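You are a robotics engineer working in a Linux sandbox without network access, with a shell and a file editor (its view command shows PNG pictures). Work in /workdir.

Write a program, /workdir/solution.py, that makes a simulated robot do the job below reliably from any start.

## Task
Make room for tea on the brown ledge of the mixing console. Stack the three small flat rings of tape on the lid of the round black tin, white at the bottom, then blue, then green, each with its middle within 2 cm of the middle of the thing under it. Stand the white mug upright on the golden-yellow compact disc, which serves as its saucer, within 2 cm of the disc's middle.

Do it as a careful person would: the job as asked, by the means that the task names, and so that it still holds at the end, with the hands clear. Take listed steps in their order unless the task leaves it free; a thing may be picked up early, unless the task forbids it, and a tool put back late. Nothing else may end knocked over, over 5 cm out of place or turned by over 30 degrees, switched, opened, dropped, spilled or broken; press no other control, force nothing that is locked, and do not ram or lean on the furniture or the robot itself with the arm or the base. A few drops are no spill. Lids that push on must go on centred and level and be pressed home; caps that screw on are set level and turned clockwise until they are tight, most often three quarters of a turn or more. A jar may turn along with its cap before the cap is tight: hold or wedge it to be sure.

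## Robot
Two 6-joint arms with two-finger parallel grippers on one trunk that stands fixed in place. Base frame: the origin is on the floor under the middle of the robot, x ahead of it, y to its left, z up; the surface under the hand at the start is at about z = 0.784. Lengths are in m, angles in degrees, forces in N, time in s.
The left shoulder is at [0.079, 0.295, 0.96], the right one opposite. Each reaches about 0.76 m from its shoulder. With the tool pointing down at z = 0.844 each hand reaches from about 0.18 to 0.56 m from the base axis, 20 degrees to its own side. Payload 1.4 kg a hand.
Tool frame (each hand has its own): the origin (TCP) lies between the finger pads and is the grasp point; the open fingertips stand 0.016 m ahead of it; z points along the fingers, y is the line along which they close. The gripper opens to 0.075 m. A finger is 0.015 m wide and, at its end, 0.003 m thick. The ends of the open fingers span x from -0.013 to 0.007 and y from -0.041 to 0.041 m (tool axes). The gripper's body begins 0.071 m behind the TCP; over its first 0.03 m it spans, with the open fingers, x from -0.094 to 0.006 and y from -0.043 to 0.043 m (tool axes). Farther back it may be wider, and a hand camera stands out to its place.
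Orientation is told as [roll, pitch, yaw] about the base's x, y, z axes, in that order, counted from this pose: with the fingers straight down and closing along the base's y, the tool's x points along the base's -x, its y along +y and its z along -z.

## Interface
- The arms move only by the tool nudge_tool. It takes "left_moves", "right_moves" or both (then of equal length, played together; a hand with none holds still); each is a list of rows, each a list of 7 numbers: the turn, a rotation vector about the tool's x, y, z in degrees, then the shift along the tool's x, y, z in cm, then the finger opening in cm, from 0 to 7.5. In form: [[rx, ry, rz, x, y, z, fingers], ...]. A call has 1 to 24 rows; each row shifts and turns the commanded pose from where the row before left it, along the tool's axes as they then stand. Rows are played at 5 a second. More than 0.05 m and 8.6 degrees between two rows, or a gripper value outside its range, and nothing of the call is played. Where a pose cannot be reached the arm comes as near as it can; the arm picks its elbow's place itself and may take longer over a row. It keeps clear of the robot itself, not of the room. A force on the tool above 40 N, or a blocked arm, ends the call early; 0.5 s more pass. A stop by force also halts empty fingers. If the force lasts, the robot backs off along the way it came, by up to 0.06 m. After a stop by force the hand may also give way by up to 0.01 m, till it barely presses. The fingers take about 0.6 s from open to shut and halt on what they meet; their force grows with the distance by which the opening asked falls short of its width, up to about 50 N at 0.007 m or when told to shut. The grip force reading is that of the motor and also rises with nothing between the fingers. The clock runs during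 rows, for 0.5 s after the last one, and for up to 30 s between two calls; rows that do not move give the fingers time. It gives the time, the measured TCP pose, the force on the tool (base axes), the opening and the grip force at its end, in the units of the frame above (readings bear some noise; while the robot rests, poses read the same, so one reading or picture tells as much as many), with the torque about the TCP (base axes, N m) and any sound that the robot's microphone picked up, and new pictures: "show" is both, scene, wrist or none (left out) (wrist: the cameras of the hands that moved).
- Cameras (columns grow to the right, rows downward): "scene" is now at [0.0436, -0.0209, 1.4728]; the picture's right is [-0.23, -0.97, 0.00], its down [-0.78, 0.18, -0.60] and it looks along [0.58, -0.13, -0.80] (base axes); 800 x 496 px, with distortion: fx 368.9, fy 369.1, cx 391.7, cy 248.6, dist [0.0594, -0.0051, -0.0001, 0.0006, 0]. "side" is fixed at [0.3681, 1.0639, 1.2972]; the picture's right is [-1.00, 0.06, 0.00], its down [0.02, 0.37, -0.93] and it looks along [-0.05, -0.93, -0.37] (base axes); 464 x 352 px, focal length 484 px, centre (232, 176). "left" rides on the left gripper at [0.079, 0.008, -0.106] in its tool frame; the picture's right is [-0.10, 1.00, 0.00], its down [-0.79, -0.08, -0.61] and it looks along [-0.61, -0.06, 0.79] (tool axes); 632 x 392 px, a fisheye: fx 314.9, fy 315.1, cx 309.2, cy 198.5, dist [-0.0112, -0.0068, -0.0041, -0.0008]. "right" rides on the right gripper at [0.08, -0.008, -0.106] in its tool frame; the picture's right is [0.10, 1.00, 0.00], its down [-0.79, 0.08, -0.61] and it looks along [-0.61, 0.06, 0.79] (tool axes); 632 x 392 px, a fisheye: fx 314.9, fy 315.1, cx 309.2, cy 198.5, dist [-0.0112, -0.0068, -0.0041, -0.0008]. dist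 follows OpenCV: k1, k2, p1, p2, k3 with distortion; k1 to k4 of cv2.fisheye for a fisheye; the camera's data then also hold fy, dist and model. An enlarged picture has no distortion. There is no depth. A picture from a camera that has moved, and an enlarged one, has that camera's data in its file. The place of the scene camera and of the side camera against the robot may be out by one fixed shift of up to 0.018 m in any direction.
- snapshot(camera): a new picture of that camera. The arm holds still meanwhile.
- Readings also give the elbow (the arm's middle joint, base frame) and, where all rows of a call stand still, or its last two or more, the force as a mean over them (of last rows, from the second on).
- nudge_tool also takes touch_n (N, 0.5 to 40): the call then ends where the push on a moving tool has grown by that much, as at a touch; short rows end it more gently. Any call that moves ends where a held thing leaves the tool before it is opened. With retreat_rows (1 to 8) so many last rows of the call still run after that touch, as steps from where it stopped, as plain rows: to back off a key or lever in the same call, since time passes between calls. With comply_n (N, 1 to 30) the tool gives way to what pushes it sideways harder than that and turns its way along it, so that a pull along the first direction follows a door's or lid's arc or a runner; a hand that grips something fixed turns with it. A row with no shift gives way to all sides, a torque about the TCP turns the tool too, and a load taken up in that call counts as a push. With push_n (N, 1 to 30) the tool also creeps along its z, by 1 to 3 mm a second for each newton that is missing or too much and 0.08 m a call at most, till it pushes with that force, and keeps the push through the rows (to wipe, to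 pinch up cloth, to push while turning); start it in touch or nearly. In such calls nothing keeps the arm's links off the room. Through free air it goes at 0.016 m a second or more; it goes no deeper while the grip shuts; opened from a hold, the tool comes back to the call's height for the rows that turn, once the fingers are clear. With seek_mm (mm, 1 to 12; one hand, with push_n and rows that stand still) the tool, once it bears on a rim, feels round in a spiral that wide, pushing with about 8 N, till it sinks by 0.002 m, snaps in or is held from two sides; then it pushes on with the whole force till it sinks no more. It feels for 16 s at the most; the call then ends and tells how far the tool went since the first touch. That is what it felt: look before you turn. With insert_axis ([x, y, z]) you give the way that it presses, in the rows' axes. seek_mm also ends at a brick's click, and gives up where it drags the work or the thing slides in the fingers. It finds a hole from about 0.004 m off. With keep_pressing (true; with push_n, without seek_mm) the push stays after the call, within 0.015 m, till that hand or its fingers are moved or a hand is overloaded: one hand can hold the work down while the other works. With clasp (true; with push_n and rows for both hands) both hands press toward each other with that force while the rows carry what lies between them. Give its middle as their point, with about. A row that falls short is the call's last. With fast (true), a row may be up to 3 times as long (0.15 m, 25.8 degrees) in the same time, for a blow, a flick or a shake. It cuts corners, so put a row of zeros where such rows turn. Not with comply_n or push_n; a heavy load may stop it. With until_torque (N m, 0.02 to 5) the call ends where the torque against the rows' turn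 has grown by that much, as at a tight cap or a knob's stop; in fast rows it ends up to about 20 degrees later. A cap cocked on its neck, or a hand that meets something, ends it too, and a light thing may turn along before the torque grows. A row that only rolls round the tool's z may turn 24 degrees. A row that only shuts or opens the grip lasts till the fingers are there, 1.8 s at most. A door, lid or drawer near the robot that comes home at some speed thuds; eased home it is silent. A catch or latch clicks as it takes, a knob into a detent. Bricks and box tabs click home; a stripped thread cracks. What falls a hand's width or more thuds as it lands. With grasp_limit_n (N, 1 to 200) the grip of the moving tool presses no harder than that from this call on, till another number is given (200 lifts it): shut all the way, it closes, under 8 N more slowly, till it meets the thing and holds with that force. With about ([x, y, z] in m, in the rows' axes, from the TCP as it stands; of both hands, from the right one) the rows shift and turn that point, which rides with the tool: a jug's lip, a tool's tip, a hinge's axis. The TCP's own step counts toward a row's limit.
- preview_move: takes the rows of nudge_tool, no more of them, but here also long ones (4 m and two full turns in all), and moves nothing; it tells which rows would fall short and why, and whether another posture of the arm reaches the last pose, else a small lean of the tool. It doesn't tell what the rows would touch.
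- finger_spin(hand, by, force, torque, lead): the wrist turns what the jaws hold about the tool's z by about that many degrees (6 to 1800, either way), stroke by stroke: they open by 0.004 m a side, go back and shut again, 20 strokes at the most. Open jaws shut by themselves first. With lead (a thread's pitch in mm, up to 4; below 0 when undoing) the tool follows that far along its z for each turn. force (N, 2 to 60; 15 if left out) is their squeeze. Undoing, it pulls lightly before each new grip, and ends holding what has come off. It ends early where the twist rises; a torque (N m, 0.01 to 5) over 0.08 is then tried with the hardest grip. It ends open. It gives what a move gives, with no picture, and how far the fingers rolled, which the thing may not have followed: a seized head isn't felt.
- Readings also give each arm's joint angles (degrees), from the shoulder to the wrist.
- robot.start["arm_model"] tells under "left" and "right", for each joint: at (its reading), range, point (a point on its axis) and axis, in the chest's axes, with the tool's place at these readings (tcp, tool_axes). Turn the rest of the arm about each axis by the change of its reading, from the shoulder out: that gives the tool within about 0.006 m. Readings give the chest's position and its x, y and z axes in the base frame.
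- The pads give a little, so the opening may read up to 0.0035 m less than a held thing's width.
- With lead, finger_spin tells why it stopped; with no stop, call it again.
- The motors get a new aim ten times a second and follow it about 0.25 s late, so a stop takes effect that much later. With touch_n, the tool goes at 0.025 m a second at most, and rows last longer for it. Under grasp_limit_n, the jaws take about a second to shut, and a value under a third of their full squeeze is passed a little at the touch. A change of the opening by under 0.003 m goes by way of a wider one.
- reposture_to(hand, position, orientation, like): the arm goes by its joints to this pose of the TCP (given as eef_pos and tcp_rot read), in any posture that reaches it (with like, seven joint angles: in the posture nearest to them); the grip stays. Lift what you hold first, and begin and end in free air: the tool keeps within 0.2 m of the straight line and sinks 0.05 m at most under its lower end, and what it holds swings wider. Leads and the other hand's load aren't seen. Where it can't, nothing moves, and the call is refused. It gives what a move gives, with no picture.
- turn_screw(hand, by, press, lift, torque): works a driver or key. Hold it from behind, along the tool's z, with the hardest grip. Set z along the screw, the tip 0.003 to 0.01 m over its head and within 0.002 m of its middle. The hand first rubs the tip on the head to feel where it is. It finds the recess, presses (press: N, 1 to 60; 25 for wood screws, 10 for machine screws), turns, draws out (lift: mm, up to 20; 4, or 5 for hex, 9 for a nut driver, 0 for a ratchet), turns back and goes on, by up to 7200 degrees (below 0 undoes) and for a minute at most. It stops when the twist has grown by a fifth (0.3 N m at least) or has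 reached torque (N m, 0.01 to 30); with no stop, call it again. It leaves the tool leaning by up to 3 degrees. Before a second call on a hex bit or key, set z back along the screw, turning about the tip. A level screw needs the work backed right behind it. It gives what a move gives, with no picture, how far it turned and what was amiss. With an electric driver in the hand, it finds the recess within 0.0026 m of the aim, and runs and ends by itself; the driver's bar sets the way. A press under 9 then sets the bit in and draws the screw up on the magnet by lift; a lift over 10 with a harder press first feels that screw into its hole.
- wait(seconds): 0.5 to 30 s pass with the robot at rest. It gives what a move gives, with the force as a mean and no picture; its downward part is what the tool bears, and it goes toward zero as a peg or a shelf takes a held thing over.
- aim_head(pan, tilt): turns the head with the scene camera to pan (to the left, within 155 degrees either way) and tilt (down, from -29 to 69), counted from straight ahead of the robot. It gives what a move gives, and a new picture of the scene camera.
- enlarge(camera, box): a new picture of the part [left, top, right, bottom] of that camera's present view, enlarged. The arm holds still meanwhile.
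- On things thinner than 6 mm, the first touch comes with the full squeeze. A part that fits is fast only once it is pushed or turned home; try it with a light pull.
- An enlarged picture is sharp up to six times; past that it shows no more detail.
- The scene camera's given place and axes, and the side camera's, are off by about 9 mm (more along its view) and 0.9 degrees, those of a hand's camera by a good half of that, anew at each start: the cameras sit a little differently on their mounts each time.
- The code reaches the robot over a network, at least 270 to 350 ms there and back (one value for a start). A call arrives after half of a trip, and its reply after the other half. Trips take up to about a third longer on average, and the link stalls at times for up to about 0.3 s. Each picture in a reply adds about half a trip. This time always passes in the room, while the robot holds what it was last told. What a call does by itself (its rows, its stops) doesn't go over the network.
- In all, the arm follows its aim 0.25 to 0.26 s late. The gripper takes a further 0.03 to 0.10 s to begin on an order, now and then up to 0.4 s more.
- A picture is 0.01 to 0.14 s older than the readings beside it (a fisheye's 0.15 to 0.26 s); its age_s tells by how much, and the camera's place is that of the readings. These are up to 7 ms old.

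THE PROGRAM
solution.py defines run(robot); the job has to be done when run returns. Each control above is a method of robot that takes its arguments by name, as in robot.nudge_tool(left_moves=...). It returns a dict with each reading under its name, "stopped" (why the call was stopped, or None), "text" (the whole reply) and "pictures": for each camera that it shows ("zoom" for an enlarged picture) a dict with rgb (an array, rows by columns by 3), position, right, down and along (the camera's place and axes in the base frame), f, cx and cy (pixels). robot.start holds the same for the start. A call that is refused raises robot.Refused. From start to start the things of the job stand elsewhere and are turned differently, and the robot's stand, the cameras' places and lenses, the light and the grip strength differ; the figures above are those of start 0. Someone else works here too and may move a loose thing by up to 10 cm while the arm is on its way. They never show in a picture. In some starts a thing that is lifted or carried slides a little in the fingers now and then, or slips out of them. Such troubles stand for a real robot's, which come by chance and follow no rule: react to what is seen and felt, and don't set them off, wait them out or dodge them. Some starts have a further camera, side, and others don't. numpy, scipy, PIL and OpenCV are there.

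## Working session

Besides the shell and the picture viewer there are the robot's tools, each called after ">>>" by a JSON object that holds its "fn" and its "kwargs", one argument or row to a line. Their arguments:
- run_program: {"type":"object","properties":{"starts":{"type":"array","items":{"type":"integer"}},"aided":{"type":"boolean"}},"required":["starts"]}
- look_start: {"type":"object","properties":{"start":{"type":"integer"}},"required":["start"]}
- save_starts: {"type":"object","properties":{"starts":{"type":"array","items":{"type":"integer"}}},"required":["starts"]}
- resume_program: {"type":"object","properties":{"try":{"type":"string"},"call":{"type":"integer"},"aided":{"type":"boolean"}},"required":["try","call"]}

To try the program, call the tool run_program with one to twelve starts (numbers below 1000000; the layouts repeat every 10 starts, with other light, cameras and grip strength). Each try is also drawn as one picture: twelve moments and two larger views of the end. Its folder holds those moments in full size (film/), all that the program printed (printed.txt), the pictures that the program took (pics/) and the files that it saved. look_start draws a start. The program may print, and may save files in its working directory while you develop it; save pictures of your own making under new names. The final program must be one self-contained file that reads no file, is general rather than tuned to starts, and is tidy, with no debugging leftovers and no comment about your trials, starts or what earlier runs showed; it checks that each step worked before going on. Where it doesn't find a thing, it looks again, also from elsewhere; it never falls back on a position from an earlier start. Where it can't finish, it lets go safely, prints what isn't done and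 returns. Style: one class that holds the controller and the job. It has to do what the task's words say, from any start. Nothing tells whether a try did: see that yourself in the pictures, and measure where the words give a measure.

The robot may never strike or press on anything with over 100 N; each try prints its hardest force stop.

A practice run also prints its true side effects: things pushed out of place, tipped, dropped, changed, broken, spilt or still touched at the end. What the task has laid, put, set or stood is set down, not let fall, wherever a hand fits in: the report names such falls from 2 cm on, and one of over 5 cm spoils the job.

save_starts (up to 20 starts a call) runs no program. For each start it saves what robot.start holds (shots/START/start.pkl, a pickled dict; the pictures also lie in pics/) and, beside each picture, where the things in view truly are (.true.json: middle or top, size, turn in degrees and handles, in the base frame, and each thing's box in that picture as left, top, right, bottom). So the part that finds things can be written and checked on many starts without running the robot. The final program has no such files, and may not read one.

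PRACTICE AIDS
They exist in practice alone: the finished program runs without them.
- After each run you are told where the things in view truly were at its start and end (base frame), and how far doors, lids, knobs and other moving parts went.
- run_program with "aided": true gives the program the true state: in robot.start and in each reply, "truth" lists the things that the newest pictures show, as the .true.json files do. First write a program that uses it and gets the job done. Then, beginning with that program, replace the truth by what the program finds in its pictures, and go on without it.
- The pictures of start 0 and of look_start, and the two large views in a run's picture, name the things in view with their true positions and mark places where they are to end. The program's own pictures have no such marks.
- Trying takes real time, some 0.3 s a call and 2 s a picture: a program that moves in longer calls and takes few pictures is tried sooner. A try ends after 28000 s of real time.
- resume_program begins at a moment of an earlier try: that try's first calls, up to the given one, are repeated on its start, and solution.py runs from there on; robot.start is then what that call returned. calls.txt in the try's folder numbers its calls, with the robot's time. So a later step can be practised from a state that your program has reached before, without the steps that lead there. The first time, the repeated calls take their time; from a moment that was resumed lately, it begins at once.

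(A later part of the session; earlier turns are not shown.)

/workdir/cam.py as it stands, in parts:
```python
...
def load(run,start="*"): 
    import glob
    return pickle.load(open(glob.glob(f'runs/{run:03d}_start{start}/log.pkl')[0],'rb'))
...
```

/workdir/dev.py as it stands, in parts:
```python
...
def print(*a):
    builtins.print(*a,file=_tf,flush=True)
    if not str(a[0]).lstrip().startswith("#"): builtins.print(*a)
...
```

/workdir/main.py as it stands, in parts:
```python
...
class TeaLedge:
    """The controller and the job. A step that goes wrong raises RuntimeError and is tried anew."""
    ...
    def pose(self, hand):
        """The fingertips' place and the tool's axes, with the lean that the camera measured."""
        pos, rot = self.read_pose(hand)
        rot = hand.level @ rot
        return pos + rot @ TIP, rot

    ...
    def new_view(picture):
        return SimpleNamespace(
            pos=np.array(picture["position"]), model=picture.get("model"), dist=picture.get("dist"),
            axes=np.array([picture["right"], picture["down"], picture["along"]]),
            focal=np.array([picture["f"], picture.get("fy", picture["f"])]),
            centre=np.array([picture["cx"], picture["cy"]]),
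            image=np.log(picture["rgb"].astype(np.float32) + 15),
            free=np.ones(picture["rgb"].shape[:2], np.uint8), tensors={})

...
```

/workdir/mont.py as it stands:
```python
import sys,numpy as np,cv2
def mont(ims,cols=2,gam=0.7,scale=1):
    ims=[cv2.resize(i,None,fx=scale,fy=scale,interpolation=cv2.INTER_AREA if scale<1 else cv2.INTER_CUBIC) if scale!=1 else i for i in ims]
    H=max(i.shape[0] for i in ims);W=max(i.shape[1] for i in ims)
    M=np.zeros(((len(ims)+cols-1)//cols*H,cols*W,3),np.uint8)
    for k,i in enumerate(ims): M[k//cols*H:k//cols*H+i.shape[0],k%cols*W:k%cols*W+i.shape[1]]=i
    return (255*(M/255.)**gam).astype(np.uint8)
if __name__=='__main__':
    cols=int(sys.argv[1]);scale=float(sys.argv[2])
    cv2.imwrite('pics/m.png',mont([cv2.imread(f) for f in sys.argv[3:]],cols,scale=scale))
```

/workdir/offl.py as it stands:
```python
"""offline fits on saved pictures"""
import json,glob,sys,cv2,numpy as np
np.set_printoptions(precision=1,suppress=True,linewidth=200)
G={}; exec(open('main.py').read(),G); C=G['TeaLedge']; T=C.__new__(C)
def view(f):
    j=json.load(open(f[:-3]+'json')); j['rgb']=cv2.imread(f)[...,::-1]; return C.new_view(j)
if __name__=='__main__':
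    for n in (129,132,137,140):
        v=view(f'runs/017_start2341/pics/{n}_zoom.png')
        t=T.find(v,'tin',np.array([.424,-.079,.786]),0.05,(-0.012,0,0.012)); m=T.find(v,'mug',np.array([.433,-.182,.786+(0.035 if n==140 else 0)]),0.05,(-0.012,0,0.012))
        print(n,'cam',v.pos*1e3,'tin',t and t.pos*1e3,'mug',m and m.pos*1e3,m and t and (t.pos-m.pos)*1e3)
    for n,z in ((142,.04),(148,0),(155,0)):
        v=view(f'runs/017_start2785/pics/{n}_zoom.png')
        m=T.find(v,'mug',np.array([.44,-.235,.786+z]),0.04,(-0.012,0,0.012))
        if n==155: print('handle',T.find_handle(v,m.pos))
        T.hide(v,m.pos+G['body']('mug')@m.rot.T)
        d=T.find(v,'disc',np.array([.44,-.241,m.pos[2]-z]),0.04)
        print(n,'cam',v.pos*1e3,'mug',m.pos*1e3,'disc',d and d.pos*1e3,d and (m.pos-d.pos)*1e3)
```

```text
truly, at the start (base frame, m): splicing tape middle [0.542, 0.182, 0.789], turned 55.0 degrees; drum damper tin middle [0.547, 0.048, 0.801], turned 86.0 degrees; splicing tape middle [0.447, 0.124, 0.789], turned 5.0 degrees; splicing tape middle [0.42, -0.077, 0.789], turned 115.0 degrees; mug middle [0.562, -0.087, 0.834], turned -90.0 degrees; blank disc middle [0.49, -0.189, 0.787], turned -90.0 degrees; number pad key middle [0.436, 0.512, 0.791], slid to -0.0 (shut 0.0, open 0.002); number pad key middle [0.436, 0.53, 0.791], slid to -0.0 (shut 0.0, open 0.002); shift button middle [0.41, 0.334, 0.789], slid to -0.0 (shut 0.0, open 0.002); number pad key middle [0.436, 0.549, 0.791], slid to -0.0 (shut 0.0, open 0.002); number pad key middle [0.455, 0.512, 0.791], slid to -0.0 (shut 0.0, open 0.002); number pad key middle [0.455, 0.53, 0.791], slid to -0.0 (shut 0.0, open 0.002); number pad key middle [0.436, 0.568, 0.791], slid to -0.0 (shut 0.0, open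 0.002); number pad key middle [0.455, 0.549, 0.791], slid to -0.0 (shut 0.0, open 0.002); number pad key middle [0.474, 0.512, 0.791], slid to -0.0 (shut 0.0, open 0.002); east key middle [0.436, 0.594, 0.791], slid to -0.0 (shut 0.0, open 0.002)
truly, at the end (base frame, m): splicing tape middle [0.547, 0.045, 0.82], turned 52.0 degrees; drum damper tin middle [0.546, 0.048, 0.801], turned 86.0 degrees; splicing tape middle [0.548, 0.047, 0.827], turned 2.0 degrees; splicing tape middle [0.547, 0.047, 0.834], turned 103.0 degrees; mug middle [0.487, -0.195, 0.835], turned -123.0 degrees; blank disc middle [0.49, -0.189, 0.787], turned -90.0 degrees; shift button middle [0.41, 0.334, 0.789], slid to -0.0 (shut 0.0, open 0.002); number pad key middle [0.436, 0.512, 0.791], slid to -0.0 (shut 0.0, open 0.002); number pad key middle [0.436, 0.53, 0.791], slid to -0.0 (shut 0.0, open 0.002); number pad key middle [0.436, 0.549, 0.791], slid to -0.0 (shut 0.0, open 0.002); number pad key middle [0.455, 0.512, 0.791], slid to -0.0 (shut 0.0, open 0.002); number pad key middle [0.455, 0.53, 0.791], slid to -0.0 (shut 0.0, open 0.002); number pad key middle [0.436, 0.568, 0.791], slid to -0.0 (shut 0.0, open 0.002); trackpad middle [0.482, 0.422, 0.79], turned -91.0 degrees; number pad key middle [0.455, 0.549, 0.791], slid to -0.0 (shut 0.0, open 0.002); number pad key middle [0.474, 0.512, 0.791], slid to -0.0 (shut 0.0, open 0.002)
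truly, parts that move: number pad key slides from 0 (shut) to 2 (open) mm: -0 at the start, -0 to -0 on the way, -0 at the end; shift button slides from 0 (shut) to 2 (open) mm: -0 at the start, -0 to -0 on the way, -0 at the end; east key slides from 0 (shut) to 2 (open) mm: -0 at the start, -0 to -0 on the way, -0 at the end; volume controller cut button slides from 0 (shut) to 2 (open) mm: -0 at the start, -0 to -0 on the way, -0 at the end; volume controller trim knob turns from 0 (shut) to 270 (open) degrees: 162 at the start, 162 to 162 on the way, 162 at the end; talkback button slides from 0 (shut) to 2 (open) mm: -0 at the start, -0 to -0 on the way, -0 at the end; mono button slides from 0 (shut) to 2 (open) mm: -0 at the start, -0 to -0 on the way, -0 at the end; equaliser bass a gain knob turns from 0 (shut) to 270 (open) degrees: 135 at the start, 135 to 135 on the way, 135 at the end
Trouble: the mug is no longer where it was.
Done: the rings are stacked on the tin and the mug stands on the disc.

start 6454: the program ran to its end; ended at 275 s after 139 calls; force stops 0; side effects: none; picture: runs/021_start6454/film.png
truly, at the start (base frame, m): splicing tape middle [0.424, 0.228, 0.789], turned -179.0 degrees; drum damper tin middle [0.427, 0.03, 0.801], turned 90.0 degrees; splicing tape middle [0.355, 0.141, 0.789], turned 22.0 degrees; splicing tape middle [0.333, 0.023, 0.789], turned -5.0 degrees; mug middle [0.42, -0.118, 0.833], turned -90.0 degrees; blank disc middle [0.379, -0.263, 0.787], turned -168.0 degrees; shift button middle [0.31, 0.284, 0.789], slid to -0.0 (shut 0.0, open 0.002); trackpad middle [0.382, 0.372, 0.79], turned -91.0 degrees; volume controller cut button middle [0.541, 0.239, 0.828], slid to -0.0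 (shut 0.0, open 0.002); laptop middle [0.535, -0.385, 0.944], turned -137.0 degrees; volume controller trim knob middle [0.581, 0.239, 0.841], turned to 162.0 degrees (shut 0.0, open 270.0); volume controller middle [0.574, 0.239, 0.818], turned -90.0 degrees; mono button middle [0.509, 0.34, 0.792], slid to -0.0 (shut 0.0, open 0.002); number pad key middle [0.336, 0.462, 0.791], slid to -0.0 (shut 0.0, open 0.002); dim button middle [0.546, 0.339, 0.8], slid to -0.0 (shut 0.0, open 0.002); number pad key middle [0.355, 0.462, 0.791], slid to -0.0 (shut 0.0, open 0.002)
truly, at the end (base frame, m): splicing tape middle [0.428, 0.028, 0.819], turned -173.0 degrees; drum damper tin middle [0.426, 0.029, 0.801], turned 91.0 degrees; splicing tape middle [0.429, 0.027, 0.826], turned 14.0 degrees; splicing tape middle [0.426, 0.027, 0.833], turned 8.0 degrees; mug middle [0.377, -0.269, 0.835], turned -114.0 degrees; blank disc middle [0.377, -0.263, 0.787], turned -168.0 degrees; number pad key middle [0.336, 0.462, 0.791], slid to -0.0 (shut 0.0, open 0.002); number pad key middle [0.336, 0.48, 0.791], slid to -0.0 (shut 0.0, open 0.002); number pad key middle [0.336, 0.499, 0.791], slid to -0.0 (shut 0.0, open 0.002); number pad key middle [0.355, 0.462, 0.791], slid to -0.0 (shut 0.0, open 0.002); number pad key middle [0.336, 0.518, 0.791], slid to -0.0 (shut 0.0, open 0.002); number pad key middle [0.355, 0.48, 0.791], slid to -0.0 (shut 0.0, open 0.002); number pad key middle [0.355, 0.499, 0.791], slid to -0.0 (shut 0.0, open 0.002); number pad key middle [0.374, 0.462, 0.791], slid to -0.0 (shut 0.0, open 0.002); number pad key middle [0.355, 0.518, 0.791], slid to -0.0 (shut 0.0, open 0.002); east key middle [0.336, 0.544, 0.791], slid to -0.0 (shut 0.0, open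 0.002)
truly, parts that move: shift button slides from 0 (shut) to 2 (open) mm: -0 at the start, -0 to -0 on the way, -0 at the end; volume controller cut button slides from 0 (shut) to 2 (open) mm: -0 at the start, -0 to -0 on the way, -0 at the end; volume controller trim knob turns from 0 (shut) to 270 (open) degrees: 162 at the start, 162 to 162 on the way, 162 at the end; mono button slides from 0 (shut) to 2 (open) mm: -0 at the start, -0 to -0 on the way, -0 at the end; number pad key slides from 0 (shut) to 2 (open) mm: -0 at the start, -0 to -0 on the way, -0 at the end; dim button slides from 0 (shut) to 2 (open) mm: -0 at the start, -0 to -0 on the way, -0 at the end; east key slides from 0 (shut) to 2 (open) mm: -0 at the start, -0 to -0 on the way, -0 at the end; talkback button slides from 0 (shut) to 2 (open) mm: -0 at the start, -0 to -0 on the way, -0 at the end
Done: the rings are stacked on the tin and the mug stands on the disc.

start 6565: the program ran to its end; ended at 242 s after 121 calls; force stops 0; side effects: none; picture: runs/021_start6565/film.png
truly, at the start (base frame, m): splicing tape middle [0.489, 0.135, 0.789], turned -58.0 degrees; drum damper tin middle [0.428, -0.011, 0.801], turned -85.0 degrees; splicing tape middle [0.371, 0.109, 0.789], turned 82.0 degrees; splicing tape middle [0.398, -0.129, 0.789], turned -70.0 degrees; mug middle [0.521, -0.182, 0.835], turned -90.0 degrees; blank disc middle [0.44, -0.241, 0.787], turned -90.0 degrees; number pad key middle [0.386, 0.462, 0.791], slid to -0.0 (shut 0.0, open 0.002); number pad key middle [0.386, 0.48, 0.791], slid to -0.0 (shut 0.0, open 0.002); number pad key middle [0.386, 0.499, 0.791], slid to -0.0 (shut 0.0, open 0.002); number pad key middle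 [0.405, 0.462, 0.791], slid to -0.0 (shut 0.0, open 0.002); number pad key middle [0.405, 0.48, 0.791], slid to -0.0 (shut 0.0, open 0.002); number pad key middle [0.386, 0.518, 0.791], slid to -0.0 (shut 0.0, open 0.002); number pad key middle [0.405, 0.499, 0.791], slid to -0.0 (shut 0.0, open 0.002); number pad key middle [0.424, 0.462, 0.791], slid to -0.0 (shut 0.0, open 0.002); number pad key middle [0.405, 0.518, 0.791], slid to -0.0 (shut 0.0, open 0.002); number pad key middle [0.424, 0.48, 0.791], slid to -0.0 (shut 0.0, open 0.002)
truly, at the end (base frame, m): splicing tape middle [0.429, -0.013, 0.819], turned -77.0 degrees; drum damper tin middle [0.428, -0.012, 0.801], turned -85.0 degrees; splicing tape middle [0.429, -0.012, 0.826], turned 63.0 degrees; splicing tape middle [0.429, -0.011, 0.833], turned -79.0 degrees; mug middle [0.437, -0.25, 0.835], turned -101.0 degrees; blank disc middle [0.44, -0.241, 0.787], turned -90.0 degrees; number pad key middle [0.386, 0.462, 0.791], slid to -0.0 (shut 0.0, open 0.002); number pad key middle [0.386, 0.48, 0.791], slid to -0.0 (shut 0.0, open 0.002); number pad key middle [0.386, 0.499, 0.791], slid to -0.0 (shut 0.0, open 0.002); number pad key middle [0.386, 0.518, 0.791], slid to -0.0 (shut 0.0, open 0.002); number pad key middle [0.405, 0.462, 0.791], slid to -0.0 (shut 0.0, open 0.002); number pad key middle [0.405, 0.48, 0.791], slid to -0.0 (shut 0.0, open 0.002); number pad key middle [0.405, 0.499, 0.791], slid to -0.0 (shut 0.0, open 0.002); east key middle [0.386, 0.544, 0.791], slid to -0.0 (shut 0.0, open 0.002); number pad key middle [0.405, 0.518, 0.791], slid to -0.0 (shut 0.0, open 0.002); shift button middle [0.36, 0.284, 0.789], slid to -0.0 (shut 0.0, open 0.002)
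truly, parts that move: number pad key slides from 0 (shut) to 2 (open) mm: -0 at the start, -0 to -0 on the way, -0 at the end; east key slides from 0 (shut) to 2 (open) mm: -0 at the start, -0 to -0 on the way, -0 at the end; shift button slides from 0 (shut) to 2 (open) mm: -0 at the start, -0 to -0 on the way, -0 at the end; volume controller cut button slides from 0 (shut) to 2 (open) mm: -0 at the start, -0 to -0 on the way, -0 at the end; talkback button slides from 0 (shut) to 2 (open) mm: -0 at the start, -0 to -0 on the way, -0 at the end; volume controller trim knob turns from 0 (shut) to 270 (open) degrees: 162 at the start, 162 to 162 on the way, 162 at the end; mono button slides from 0 (shut) to 2 (open) mm: -0 at the start, -0 to -0 on the way, -0 at the end; dim button slides from 0 (shut) to 2 (open) mm: -0 at the start, -0 to -0 on the way, -0 at the end
Done: the rings are stacked on the tin and the mug stands on the disc.

start 6676: the program ran to its end; ended at 277 s after 131 calls; force stops 0; side effects: none; picture: runs/021_start6676/film.png
truly, at the start (base frame, m): splicing tape middle [0.461, 0.235, 0.789], turned -158.0 degrees; drum damper tin middle [0.455, 0.095, 0.802], turned -90.0 degrees; splicing tape middle [0.327, 0.191, 0.789], turned -123.0 degrees; splicing tape middle [0.332, 0.052, 0.789], turned -127.0 degrees; mug middle [0.329, -0.075, 0.833], turned -90.0 degrees; blank disc middle [0.421, -0.155, 0.787], turned -90.0 degrees; number pad key middle [0.336, 0.512, 0.791], slid to -0.0 (shut 0.0, open 0.002); number pad key middle [0.336, 0.53, 0.791], slid to -0.0 (shut 0.0, open 0.002); number pad key middle [0.336, 0.549, 0.791], slid to -0.0 (shut 0.0, open 0.002); number pad key middle [0.355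, 0.512, 0.791], slid to -0.0 (shut 0.0, open 0.002); number pad key middle [0.355, 0.53, 0.791], slid to -0.0 (shut 0.0, open 0.002); number pad key middle [0.336, 0.568, 0.791], slid to -0.0 (shut 0.0, open 0.002); number pad key middle [0.355, 0.549, 0.791], slid to -0.0 (shut 0.0, open 0.002); number pad key middle [0.374, 0.512, 0.791], slid to -0.0 (shut 0.0, open 0.002); number pad key middle [0.355, 0.568, 0.791], slid to -0.0 (shut 0.0, open 0.002); number pad key middle [0.374, 0.53, 0.791], slid to -0.0 (shut 0.0, open 0.002)
truly, at the end (base frame, m): splicing tape middle [0.456, 0.095, 0.821], turned -176.0 degrees; drum damper tin middle [0.455, 0.095, 0.802], turned -90.0 degrees; splicing tape middle [0.456, 0.093, 0.828], turned -127.0 degrees; splicing tape middle [0.456, 0.093, 0.835], turned -63.0 degrees; mug middle [0.416, -0.162, 0.835], turned -113.0 degrees; blank disc middle [0.421, -0.155, 0.787], turned -90.0 degrees; shift button middle [0.31, 0.334, 0.789], slid to -0.0 (shut 0.0, open 0.002); number pad key middle [0.336, 0.512, 0.791], slid to -0.0 (shut 0.0, open 0.002); number pad key middle [0.336, 0.53, 0.791], slid to -0.0 (shut 0.0, open 0.002); number pad key middle [0.355, 0.512, 0.791], slid to -0.0 (shut 0.0, open 0.002); trackpad middle [0.382, 0.422, 0.79], turned -91.0 degrees; number pad key middle [0.336, 0.549, 0.791], slid to -0.0 (shut 0.0, open 0.002); number pad key middle [0.355, 0.53, 0.791], slid to -0.0 (shut 0.0, open 0.002); number pad key middle [0.374, 0.512, 0.791], slid to -0.0 (shut 0.0, open 0.002); number pad key middle [0.336, 0.568, 0.791], slid to -0.0 (shut 0.0, open 0.002); number pad key middle [0.355, 0.549, 0.791], slid to -0.0 (shut 0.0, open 0.002)
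truly, parts that move: number pad key slides from 0 (shut) to 2 (open) mm: -0 at the start, -0 to -0 on the way, -0 at the end; shift button slides from 0 (shut) to 2 (open) mm: -0 at the start, -0 to -0 on the way, -0 at the end; volume controller cut button slides from 0 (shut) to 2 (open) mm: -0 at the start, -0 to -0 on the way, -0 at the end; talkback button slides from 0 (shut) to 2 (open) mm: -0 at the start, -0 to -0 on the way, -0 at the end; volume controller trim knob turns from 0 (shut) to 270 (open) degrees: 162 at the start, 162 to 162 on the way, 162 at the end; mono button slides from 0 (shut) to 2 (open) mm: -0 at the start, -0 to -0 on the way, -0 at the end; dim button slides from 0 (shut) to 2 (open) mm: -0 at the start, -0 to -0 on the way, -0 at the end; loop button slides from 0 (shut) to 2 (open) mm: -0 at the start, -0 to -0 on the way, -0 at the end
Trouble: things round the green ring may have been moved.
Done: the rings are stacked on the tin and the mug stands on the disc.

start 6787: the program ran to its end; ended at 375 s after 194 calls; force stops 0; side effects: none; picture: runs/021_start6787/film.png
truly, at the start (base frame, m): splicing tape middle [0.445, 0.202, 0.789], turned -149.0 degrees; drum damper tin middle [0.505, -0.018, 0.802], turned -144.0 degrees; splicing tape middle [0.421, 0.108, 0.789], turned 63.0 degrees; splicing tape middle [0.368, 0.002, 0.789], turned -27.0 degrees; mug middle [0.394, -0.126, 0.833], turned -90.0 degrees; blank disc middle [0.44, -0.249, 0.787], turned -90.0 degrees; number pad key middle [0.386, 0.462, 0.791], slid to -0.0 (shut 0.0, open 0.002); number pad key middle [0.386, 0.48, 0.791], slid to -0.0 (shut 0.0, open 0.002); number pad key middle [0.386, 0.499, 0.791], slid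 to -0.0 (shut 0.0, open 0.002); number pad key middle [0.386, 0.518, 0.791], slid to -0.0 (shut 0.0, open 0.002); number pad key middle [0.405, 0.462, 0.791], slid to -0.0 (shut 0.0, open 0.002); number pad key middle [0.405, 0.48, 0.791], slid to -0.0 (shut 0.0, open 0.002); number pad key middle [0.405, 0.499, 0.791], slid to -0.0 (shut 0.0, open 0.002); east key middle [0.386, 0.544, 0.791], slid to -0.0 (shut 0.0, open 0.002); number pad key middle [0.405, 0.518, 0.791], slid to -0.0 (shut 0.0, open 0.002); number pad key middle [0.424, 0.462, 0.791], slid to -0.0 (shut 0.0, open 0.002)
truly, at the end (base frame, m): splicing tape middle [0.505, -0.021, 0.821], turned -177.0 degrees; drum damper tin middle [0.505, -0.019, 0.802], turned -144.0 degrees; splicing tape middle [0.504, -0.021, 0.828], turned 56.0 degrees; splicing tape middle [0.506, -0.016, 0.835], turned -10.0 degrees; mug middle [0.434, -0.259, 0.835], turned -119.0 degrees; blank disc middle [0.436, -0.25, 0.787], turned -90.0 degrees; number pad key middle [0.386, 0.462, 0.791], slid to -0.0 (shut 0.0, open 0.002); number pad key middle [0.386, 0.48, 0.791], slid to -0.0 (shut 0.0, open 0.002); number pad key middle [0.386, 0.499, 0.791], slid to -0.0 (shut 0.0, open 0.002); number pad key middle [0.405, 0.462, 0.791], slid to -0.0 (shut 0.0, open 0.002); number pad key middle [0.386, 0.518, 0.791], slid to -0.0 (shut 0.0, open 0.002); number pad key middle [0.405, 0.48, 0.791], slid to -0.0 (shut 0.0, open 0.002); shift button middle [0.36, 0.284, 0.789], slid to -0.0 (shut 0.0, open 0.002); number pad key middle [0.405, 0.499, 0.791], slid to -0.0 (shut 0.0, open 0.002); east key middle [0.386, 0.544, 0.791], slid to -0.0 (shut 0.0, open 0.002); number pad key middle [0.405, 0.518, 0.791], slid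 to -0.0 (shut 0.0, open 0.002)
truly, parts that move: number pad key slides from 0 (shut) to 2 (open) mm: -0 at the start, -0 to -0 on the way, -0 at the end; east key slides from 0 (shut) to 2 (open) mm: -0 at the start, -0 to -0 on the way, -0 at the end; shift button slides from 0 (shut) to 2 (open) mm: -0 at the start, -0 to -0 on the way, -0 at the end; volume controller cut button slides from 0 (shut) to 2 (open) mm: -0 at the start, -0 to -0 on the way, -0 at the end; talkback button slides from 0 (shut) to 2 (open) mm: -0 at the start, -0 to -0 on the way, -0 at the end; mono button slides from 0 (shut) to 2 (open) mm: -0 at the start, -0 to -0 on the way, -0 at the end; volume controller trim knob turns from 0 (shut) to 270 (open) degrees: 162 at the start, 162 to 162 on the way, 162 at the end; dim button slides from 0 (shut) to 2 (open) mm: -0 at the start, -0 to -0 on the way, -0 at the end
Trouble: the white ring is no longer where it was.
Trouble: the mug does not come to rest on the disc.
Done: the rings are stacked on the tin and the mug stands on the disc.

start 6898: the program ran to its end; ended at 251 s after 132 calls; force stops 0; side effects: none; picture: runs/021_start6898/film.png
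truly, at the start (base frame, m): splicing tape middle [0.497, 0.261, 0.789], turned -163.0 degrees; drum damper tin middle [0.504, 0.095, 0.802], turned -90.0 degrees; splicing tape middle [0.42, 0.222, 0.789], turned -167.0 degrees; splicing tape middle [0.39, 0.089, 0.789], turned -96.0 degrees; mug middle [0.447, -0.113, 0.833], turned -90.0 degrees; blank disc middle [0.406, -0.216, 0.787], turned 114.0 degrees; number pad key middle [0.386, 0.512, 0.791], slid to -0.0 (shut 0.0, open 0.002); number pad key middle [0.386, 0.53, 0.791], slid to -0.0 (shut 0.0, open 0.002); number pad key middle [0.386, 0.549, 0.791], slid to -0.0 (shut 0.0, open 0.002); number pad key middle [0.405, 0.512, 0.791], slid to -0.0 (shut 0.0, open 0.002); number pad key middle [0.386, 0.568, 0.791], slid to -0.0 (shut 0.0, open 0.002); number pad key middle [0.405, 0.53, 0.791], slid to -0.0 (shut 0.0, open 0.002); number pad key middle [0.405, 0.549, 0.791], slid to -0.0 (shut 0.0, open 0.002); number pad key middle [0.424, 0.512, 0.791], slid to -0.0 (shut 0.0, open 0.002); east key middle [0.386, 0.594, 0.791], slid to -0.0 (shut 0.0, open 0.002); number pad key middle [0.405, 0.568, 0.791], slid to -0.0 (shut 0.0, open 0.002)
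truly, at the end (base frame, m): splicing tape middle [0.504, 0.093, 0.821], turned 177.0 degrees; drum damper tin middle [0.503, 0.095, 0.802], turned -90.0 degrees; splicing tape middle [0.504, 0.093, 0.828], turned -179.0 degrees; splicing tape middle [0.505, 0.095, 0.835], turned -89.0 degrees; mug middle [0.407, -0.224, 0.835], turned -106.0 degrees; blank disc middle [0.406, -0.216, 0.787], turned 114.0 degrees; shift button middle [0.36, 0.334, 0.789], slid to -0.0 (shut 0.0, open 0.002); number pad key middle [0.386, 0.512, 0.791], slid to -0.0 (shut 0.0, open 0.002); number pad key middle [0.386, 0.53, 0.791], slid to -0.0 (shut 0.0, open 0.002); number pad key middle [0.405, 0.512, 0.791], slid to -0.0 (shut 0.0, open 0.002); number pad key middle [0.386, 0.549, 0.791], slid to -0.0 (shut 0.0, open 0.002); trackpad middle [0.432, 0.422, 0.79], turned -91.0 degrees; number pad key middle [0.405, 0.53, 0.791], slid to -0.0 (shut 0.0, open 0.002); number pad key middle [0.386, 0.568, 0.791], slid to -0.0 (shut 0.0, open 0.002); number pad key middle [0.424, 0.512, 0.791], slid to -0.0 (shut 0.0, open 0.002); number pad key middle [0.405, 0.549, 0.791], slid to -0.0 (shut 0.0, open 0.002)
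truly, parts that move: number pad key slides from 0 (shut) to 2 (open) mm: -0 at the start, -0 to -0 on the way, -0 at the end; east key slides from 0 (shut) to 2 (open) mm: -0 at the start, -0 to -0 on the way, -0 at the end; shift button slides from 0 (shut) to 2 (open) mm: -0 at the start, -0 to -0 on the way, -0 at the end; volume controller cut button slides from 0 (shut) to 2 (open) mm: -0 at the start, -0 to -0 on the way, -0 at the end; talkback button slides from 0 (shut) to 2 (open) mm: -0 at the start, -0 to -0 on the way, -0 at the end; volume controller trim knob turns from 0 (shut) to 270 (open) degrees: 162 at the start, 162 to 162 on the way, 162 at the end; mono button slides from 0 (shut) to 2 (open) mm: -0 at the start, -0 to -0 on the way, -0 at the end; dim button slides from 0 (shut) to 2 (open) mm: -0 at the start, -0 to -0 on the way, -0 at the end
Done: the rings are stacked on the tin and the mug stands on the disc.

start 6909: the program ran to its end; ended at 244 s after 124 calls; force stops 0; side effects: none; picture: runs/021_start6909/film.png
truly, at the start (base frame, m): splicing tape middle [0.525, 0.224, 0.789], turned 150.0 degrees; drum damper tin middle [0.532, 0.09, 0.801], turned 15.0 degrees; splicing tape middle [0.411, 0.189, 0.79], turned 172.0 degrees; splicing tape middle [0.427, 0.054, 0.789], turned 177.0 degrees; mug middle [0.43, -0.052, 0.833], turned -90.0 degrees; blank disc middle [0.47, -0.183, 0.787], turned 87.0 degrees; number pad key middle [0.436, 0.48, 0.791], slid to -0.0 (shut 0.0, open 0.002); number pad key middle [0.436, 0.499, 0.791], slid to -0.0 (shut 0.0, open 0.002); number pad key middle [0.436, 0.462, 0.791], slid to -0.0 (shut 0.0, open 0.002); number pad key middle [0.436, 0.518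, 0.791], slid to -0.0 (shut 0.0, open 0.002); east key middle [0.436, 0.544, 0.791], slid to -0.0 (shut 0.0, open 0.002); south key middle [0.436, 0.563, 0.791], slid to -0.0 (shut 0.0, open 0.002); number pad key middle [0.455, 0.48, 0.791], slid to -0.0 (shut 0.0, open 0.002); number pad key middle [0.455, 0.499, 0.791], slid to -0.0 (shut 0.0, open 0.002); number pad key middle [0.455, 0.462, 0.791], slid to -0.0 (shut 0.0, open 0.002); number pad key middle [0.455, 0.518, 0.791], slid to -0.0 (shut 0.0, open 0.002)
truly, at the end (base frame, m): splicing tape middle [0.531, 0.086, 0.819], turned 126.0 degrees; drum damper tin middle [0.532, 0.09, 0.801], turned 15.0 degrees; splicing tape middle [0.535, 0.089, 0.826], turned 146.0 degrees; splicing tape middle [0.534, 0.09, 0.833], turned -144.0 degrees; mug middle [0.468, -0.193, 0.835], turned -114.0 degrees; blank disc middle [0.47, -0.183, 0.787], turned 87.0 degrees; number pad key middle [0.436, 0.462, 0.791], slid to -0.0 (shut 0.0, open 0.002); number pad key middle [0.436, 0.48, 0.791], slid to -0.0 (shut 0.0, open 0.002); number pad key middle [0.436, 0.499, 0.791], slid to -0.0 (shut 0.0, open 0.002); number pad key middle [0.436, 0.518, 0.791], slid to -0.0 (shut 0.0, open 0.002); number pad key middle [0.455, 0.462, 0.791], slid to -0.0 (shut 0.0, open 0.002); number pad key middle [0.455, 0.48, 0.791], slid to -0.0 (shut 0.0, open 0.002); east key middle [0.436, 0.544, 0.791], slid to -0.0 (shut 0.0, open 0.002); shift button middle [0.41, 0.284, 0.789], slid to -0.0 (shut 0.0, open 0.002); number pad key middle [0.455, 0.499, 0.791], slid to -0.0 (shut 0.0, open 0.002); number pad key middle [0.455, 0.518, 0.791], slid to -0.0 (shut 0.0, open 0.002)
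truly, parts that move: number pad key slides from 0 (shut) to 2 (open) mm: -0 at the start, -0 to -0 on the way, -0 at the end; east key slides from 0 (shut) to 2 (open) mm: -0 at the start, -0 to -0 on the way, -0 at the end; south key slides from 0 (shut) to 2 (open) mm: -0 at the start, -0 to -0 on the way, -0 at the end; shift button slides from 0 (shut) to 2 (open) mm: -0 at the start, -0 to -0 on the way, -0 at the end; volume controller cut button slides from 0 (shut) to 2 (open) mm: -0 at the start, -0 to -0 on the way, -0 at the end; talkback button slides from 0 (shut) to 2 (open) mm: -0 at the start, -0 to -0 on the way, -0 at the end; mono button slides from 0 (shut) to 2 (open) mm: -0 at the start, -0 to -0 on the way, -0 at the end; volume controller trim knob turns from 0 (shut) to 270 (open) degrees: 162 at the start, 162 to 162 on the way, 162 at the end
Done: the rings are stacked on the tin and the mug stands on the disc.

start 7015: the program ran to its end; ended at 273 s after 134 calls; force stops 0; side effects: none; picture: runs/021_start7015/film.png
truly, at the start (base frame, m): splicing tape middle [0.489, 0.135, 0.789], turned -58.0 degrees; drum damper tin middle [0.428, -0.011, 0.801], turned -85.0 degrees; splicing tape middle [0.371, 0.109, 0.789], turned 82.0 degrees; splicing tape middle [0.398, -0.129, 0.789], turned -70.0 degrees; mug middle [0.521, -0.182, 0.835], turned -90.0 degrees; blank disc middle [0.44, -0.241, 0.787], turned -90.0 degrees; number pad key middle [0.386, 0.462, 0.791], slid to -0.0 (shut 0.0, open 0.002); number pad key middle [0.386, 0.48, 0.791], slid to -0.0 (shut 0.0, open 0.002); number pad key middle [0.386, 0.499, 0.791], slid to -0.0 (shut 0.0, open 0.002); number pad key middle [0.405, 0.462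, 0.791], slid to -0.0 (shut 0.0, open 0.002); number pad key middle [0.405, 0.48, 0.791], slid to -0.0 (shut 0.0, open 0.002); number pad key middle [0.386, 0.518, 0.791], slid to -0.0 (shut 0.0, open 0.002); number pad key middle [0.405, 0.499, 0.791], slid to -0.0 (shut 0.0, open 0.002); number pad key middle [0.424, 0.462, 0.791], slid to -0.0 (shut 0.0, open 0.002); number pad key middle [0.405, 0.518, 0.791], slid to -0.0 (shut 0.0, open 0.002); number pad key middle [0.424, 0.48, 0.791], slid to -0.0 (shut 0.0, open 0.002)
truly, at the end (base frame, m): splicing tape middle [0.43, -0.014, 0.819], turned -86.0 degrees; drum damper tin middle [0.427, -0.012, 0.801], turned -85.0 degrees; splicing tape middle [0.428, -0.013, 0.826], turned 53.0 degrees; splicing tape middle [0.428, -0.013, 0.833], turned -79.0 degrees; mug middle [0.437, -0.25, 0.835], turned -105.0 degrees; blank disc middle [0.44, -0.241, 0.787], turned -90.0 degrees; number pad key middle [0.386, 0.462, 0.791], slid to -0.0 (shut 0.0, open 0.002); number pad key middle [0.386, 0.48, 0.791], slid to -0.0 (shut 0.0, open 0.002); number pad key middle [0.386, 0.499, 0.791], slid to -0.0 (shut 0.0, open 0.002); number pad key middle [0.386, 0.518, 0.791], slid to -0.0 (shut 0.0, open 0.002); number pad key middle [0.405, 0.462, 0.791], slid to -0.0 (shut 0.0, open 0.002); number pad key middle [0.405, 0.48, 0.791], slid to -0.0 (shut 0.0, open 0.002); number pad key middle [0.405, 0.499, 0.791], slid to -0.0 (shut 0.0, open 0.002); east key middle [0.386, 0.544, 0.791], slid to -0.0 (shut 0.0, open 0.002); number pad key middle [0.405, 0.518, 0.791], slid to -0.0 (shut 0.0, open 0.002); shift button middle [0.36, 0.284, 0.789], slid to -0.0 (shut 0.0, open 0.002)
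truly, parts that move: number pad key slides from 0 (shut) to 2 (open) mm: -0 at the start, -0 to -0 on the way, -0 at the end; east key slides from 0 (shut) to 2 (open) mm: -0 at the start, -0 to -0 on the way, -0 at the end; shift button slides from 0 (shut) to 2 (open) mm: -0 at the start, -0 to -0 on the way, -0 at the end; volume controller cut button slides from 0 (shut) to 2 (open) mm: -0 at the start, -0 to -0 on the way, -0 at the end; talkback button slides from 0 (shut) to 2 (open) mm: -0 at the start, -0 to -0 on the way, -0 at the end; volume controller trim knob turns from 0 (shut) to 270 (open) degrees: 162 at the start, 162 to 162 on the way, 162 at the end; mono button slides from 0 (shut) to 2 (open) mm: -0 at the start, -0 to -0 on the way, -0 at the end; dim button slides from 0 (shut) to 2 (open) mm: -0 at the start, -0 to -0 on the way, -0 at the end
Trouble: the white ring is no longer where it was.
Done: the rings are stacked on the tin and the mug stands on the disc.

start 7131: the program ran to its end; ended at 381 s after 189 calls; force stops 0; side effects: none; picture: runs/021_start7131/film.png
truly, at the start (base frame, m): splicing tape middle [0.395, 0.127, 0.789], turned 119.0 degrees; drum damper tin middle [0.424, -0.079, 0.801], turned 90.0 degrees; splicing tape middle [0.349, 0.031, 0.789], turned 19.0 degrees; splicing tape middle [0.317, -0.094, 0.789], turned 11.0 degrees; mug middle [0.433, -0.198, 0.833], turned -90.0 degrees; blank disc middle [0.39, -0.309, 0.787], turned -90.0 degrees; number pad key middle [0.336, 0.412, 0.791], slid to -0.0 (shut 0.0, open 0.002); number pad key middle [0.336, 0.43, 0.791], slid to -0.0 (shut 0.0, open 0.002); number pad key middle [0.336, 0.449, 0.791], slid to -0.0 (shut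 0.0, open 0.002); number pad key middle [0.355, 0.412, 0.791], slid to -0.0 (shut 0.0, open 0.002); number pad key middle [0.355, 0.43, 0.791], slid to -0.0 (shut 0.0, open 0.002); number pad key middle [0.336, 0.468, 0.791], slid to -0.0 (shut 0.0, open 0.002); number pad key middle [0.355, 0.449, 0.791], slid to -0.0 (shut 0.0, open 0.002); number pad key middle [0.374, 0.412, 0.791], slid to -0.0 (shut 0.0, open 0.002); number pad key middle [0.374, 0.43, 0.791], slid to -0.0 (shut 0.0, open 0.002); number pad key middle [0.355, 0.468, 0.791], slid to -0.0 (shut 0.0, open 0.002)
truly, at the end (base frame, m): splicing tape middle [0.423, -0.079, 0.819], turned 80.0 degrees; drum damper tin middle [0.424, -0.079, 0.801], turned 90.0 degrees; splicing tape middle [0.423, -0.079, 0.826], turned 6.0 degrees; splicing tape middle [0.424, -0.076, 0.833], turned -27.0 degrees; mug middle [0.389, -0.319, 0.835], turned -94.0 degrees; blank disc middle [0.389, -0.309, 0.787], turned -90.0 degrees; number pad key middle [0.336, 0.43, 0.791], slid to -0.0 (shut 0.0, open 0.002); number pad key middle [0.336, 0.412, 0.791], slid to -0.0 (shut 0.0, open 0.002); number pad key middle [0.336, 0.449, 0.791], slid to -0.0 (shut 0.0, open 0.002); number pad key middle [0.336, 0.468, 0.791], slid to -0.0 (shut 0.0, open 0.002); east key middle [0.336, 0.494, 0.791], slid to -0.0 (shut 0.0, open 0.002); number pad key middle [0.355, 0.43, 0.791], slid to -0.0 (shut 0.0, open 0.002); number pad key middle [0.355, 0.412, 0.791], slid to -0.0 (shut 0.0, open 0.002); number pad key middle [0.355, 0.449, 0.791], slid to -0.0 (shut 0.0, open 0.002); number pad key middle [0.355, 0.468, 0.791], slid to -0.0 (shut 0.0, open 0.002); south key middle [0.336, 0.513, 0.791], slid to -0.0 (shut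 0.0, open 0.002)
truly, parts that move: number pad key slides from 0 (shut) to 2 (open) mm: -0 at the start, -0 to -0 on the way, -0 at the end; east key slides from 0 (shut) to 2 (open) mm: -0 at the start, -0 to -0 on the way, -0 at the end; south key slides from 0 (shut) to 2 (open) mm: -0 at the start, -0 to -0 on the way, -0 at the end; shift button slides from 0 (shut) to 2 (open) mm: -0 at the start, -0 to -0 on the way, -0 at the end; volume controller cut button slides from 0 (shut) to 2 (open) mm: -0 at the start, -0 to -0 on the way, -0 at the end; talkback button slides from 0 (shut) to 2 (open) mm: -0 at the start, -0 to -0 on the way, -0 at the end; mono button slides from 0 (shut) to 2 (open) mm: -0 at the start, -0 to -0 on the way, -0 at the end; volume controller trim knob turns from 0 (shut) to 270 (open) degrees: 162 at the start, 162 to 162 on the way, 162 at the end
Trouble: things round the white ring may have been moved.
Trouble: things round the blue ring may have been moved.
Trouble: the mug does not come to rest on the disc.
Done: the rings are stacked on the tin and the mug stands on the disc.
```

```bash
cd /workdir && cat > t_m.py <<'EOF'
from offl import *
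from mont import mont
ims=[]
for d in sys.argv[1:]:
    fs=[f for f in sorted(glob.glob(f'runs/{d}/pics/*_zoom.png'))]
    J={f:json.load(open(f[:-3]+'json')) for f in fs}
    head=[i for i,f in enumerate(fs) if J[f]['position'][2]>1.3]
    seg=fs[head[-3]+1:head[-2]]
    print(d,[f[-12:-9] for f in seg])
    for f in seg[-10:]:
        j=J[f]; v=view(f); im=cv2.imread(f)
        print('  ',f[-12:-9],'cam',np.array(j['position'])*1e3)
        im=cv2.resize(im,(250,250)); cv2.putText(im,d[-4:]+' '+f[-12:-9],(4,16),0,0.5,(0,255,0),1); ims.append(im)
    while len(ims)%5: ims.append(np.zeros((250,250,3),np.uint8))
cv2.imwrite('pics/m.png',mont(ims,5,gam=0.8))
EOF
python t_m.py 021_start6787 021_start7131
```

```text
021_start6787 ['139', '142', '147', '150', '153', '156', '163', '166', '172', '174', '181']
   142 cam [ 266.4 -145.9  976.7]
   147 cam [ 266.9 -139.9  931. ]
   150 cam [ 262.6 -143.1  970.7]
   153 cam [ 301.1 -221.8  981. ]
   156 cam [ 311.7 -230.2  981.4]
   163 cam [ 329.1 -230.3  938.7]
   166 cam [ 313.  -231.7  973.6]
   172 cam [ 328.2 -229.3  941.3]
   174 cam [ 315.2 -232.   977.6]
   181 cam [ 329.4 -231.4  941.8]
021_start7131 ['133', '137', '141', '145', '148', '150', '157', '159', '166', '168', '174']
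   137 cam [ 306.1 -197.4  982.5]
   141 cam [ 311.3 -193.1  932. ]
   145 cam [ 306.4 -195.1  972.8]
   148 cam [ 266.5 -312.8  980.1]
   150 cam [ 263.3 -313.8  981.5]
   157 cam [ 280.1 -318.9  939.1]
   159 cam [ 263.7 -317.3  976.8]
   166 cam [ 284.8 -315.8  941.4]
   168 cam [ 266.6 -316.7  978.4]
   174 cam [ 280.  -315.4  938.9]
```

View /workdir/pics/m.png

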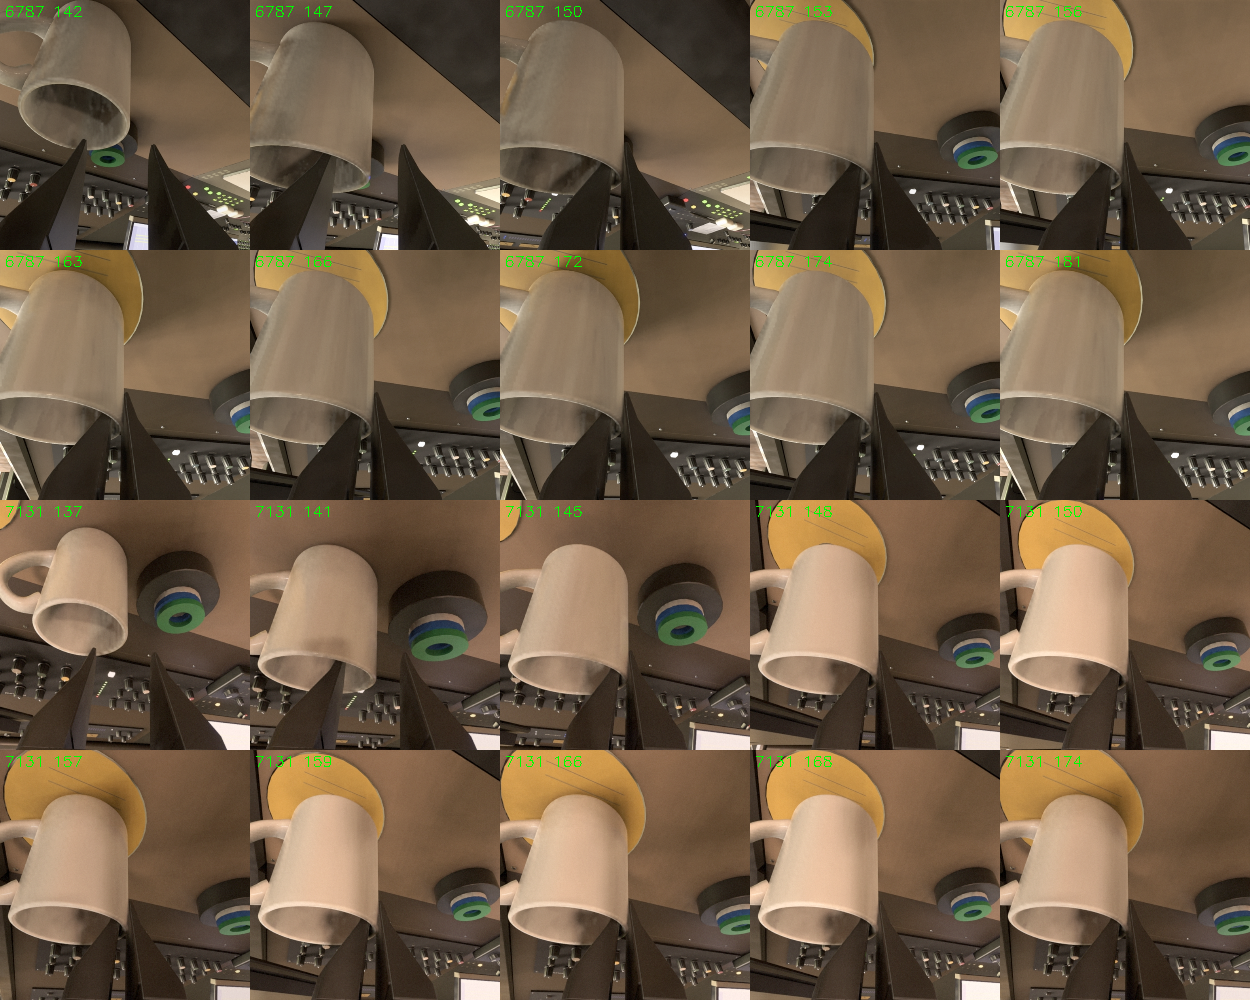

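```bash
cd /workdir && cat > mv.py <<'EOF'

_mv=TeaLedge.move
def _m(s,h,tip,rot,*a,**k):
    _mv(s,h,tip,rot,*a,**k)
    if h.load and h.load.name=='mug': print('#   move aim',np.round(tip*1e3,1),'off',np.round((s.pose(h)[0]-tip)*1e3,1))
TeaLedge.move=_m
_lo=TeaLedge.lower
def _l(s,h,tip,*a,**k):
    print('#  lower to',np.round(tip*1e3,1)); return _lo(s,h,tip,*a,**k)
TeaLedge.lower=_l
EOF
cat main.py dev.py mv.py > solution.py; grep -n "" runs/021_start7131/calls.txt | sed -n 100,112p | cut -c1-40
```

```text
100:100 214.4 s nudge_tool
101:101 216.0 s nudge_tool
102:102 219.3 s nudge_tool
103:103 223.9 s nudge_tool
104:104 224.3 s enlarge
105:105 232.5 s nudge_tool
106:106 234.5 s nudge_tool
107:107 234.8 s enlarge
108:108 236.3 s snapshot
109:109 239.9 s nudge_tool
110:110 240.2 s enlarge
111:111 242.4 s nudge_tool
112:112 244.2 s nudge_tool
```

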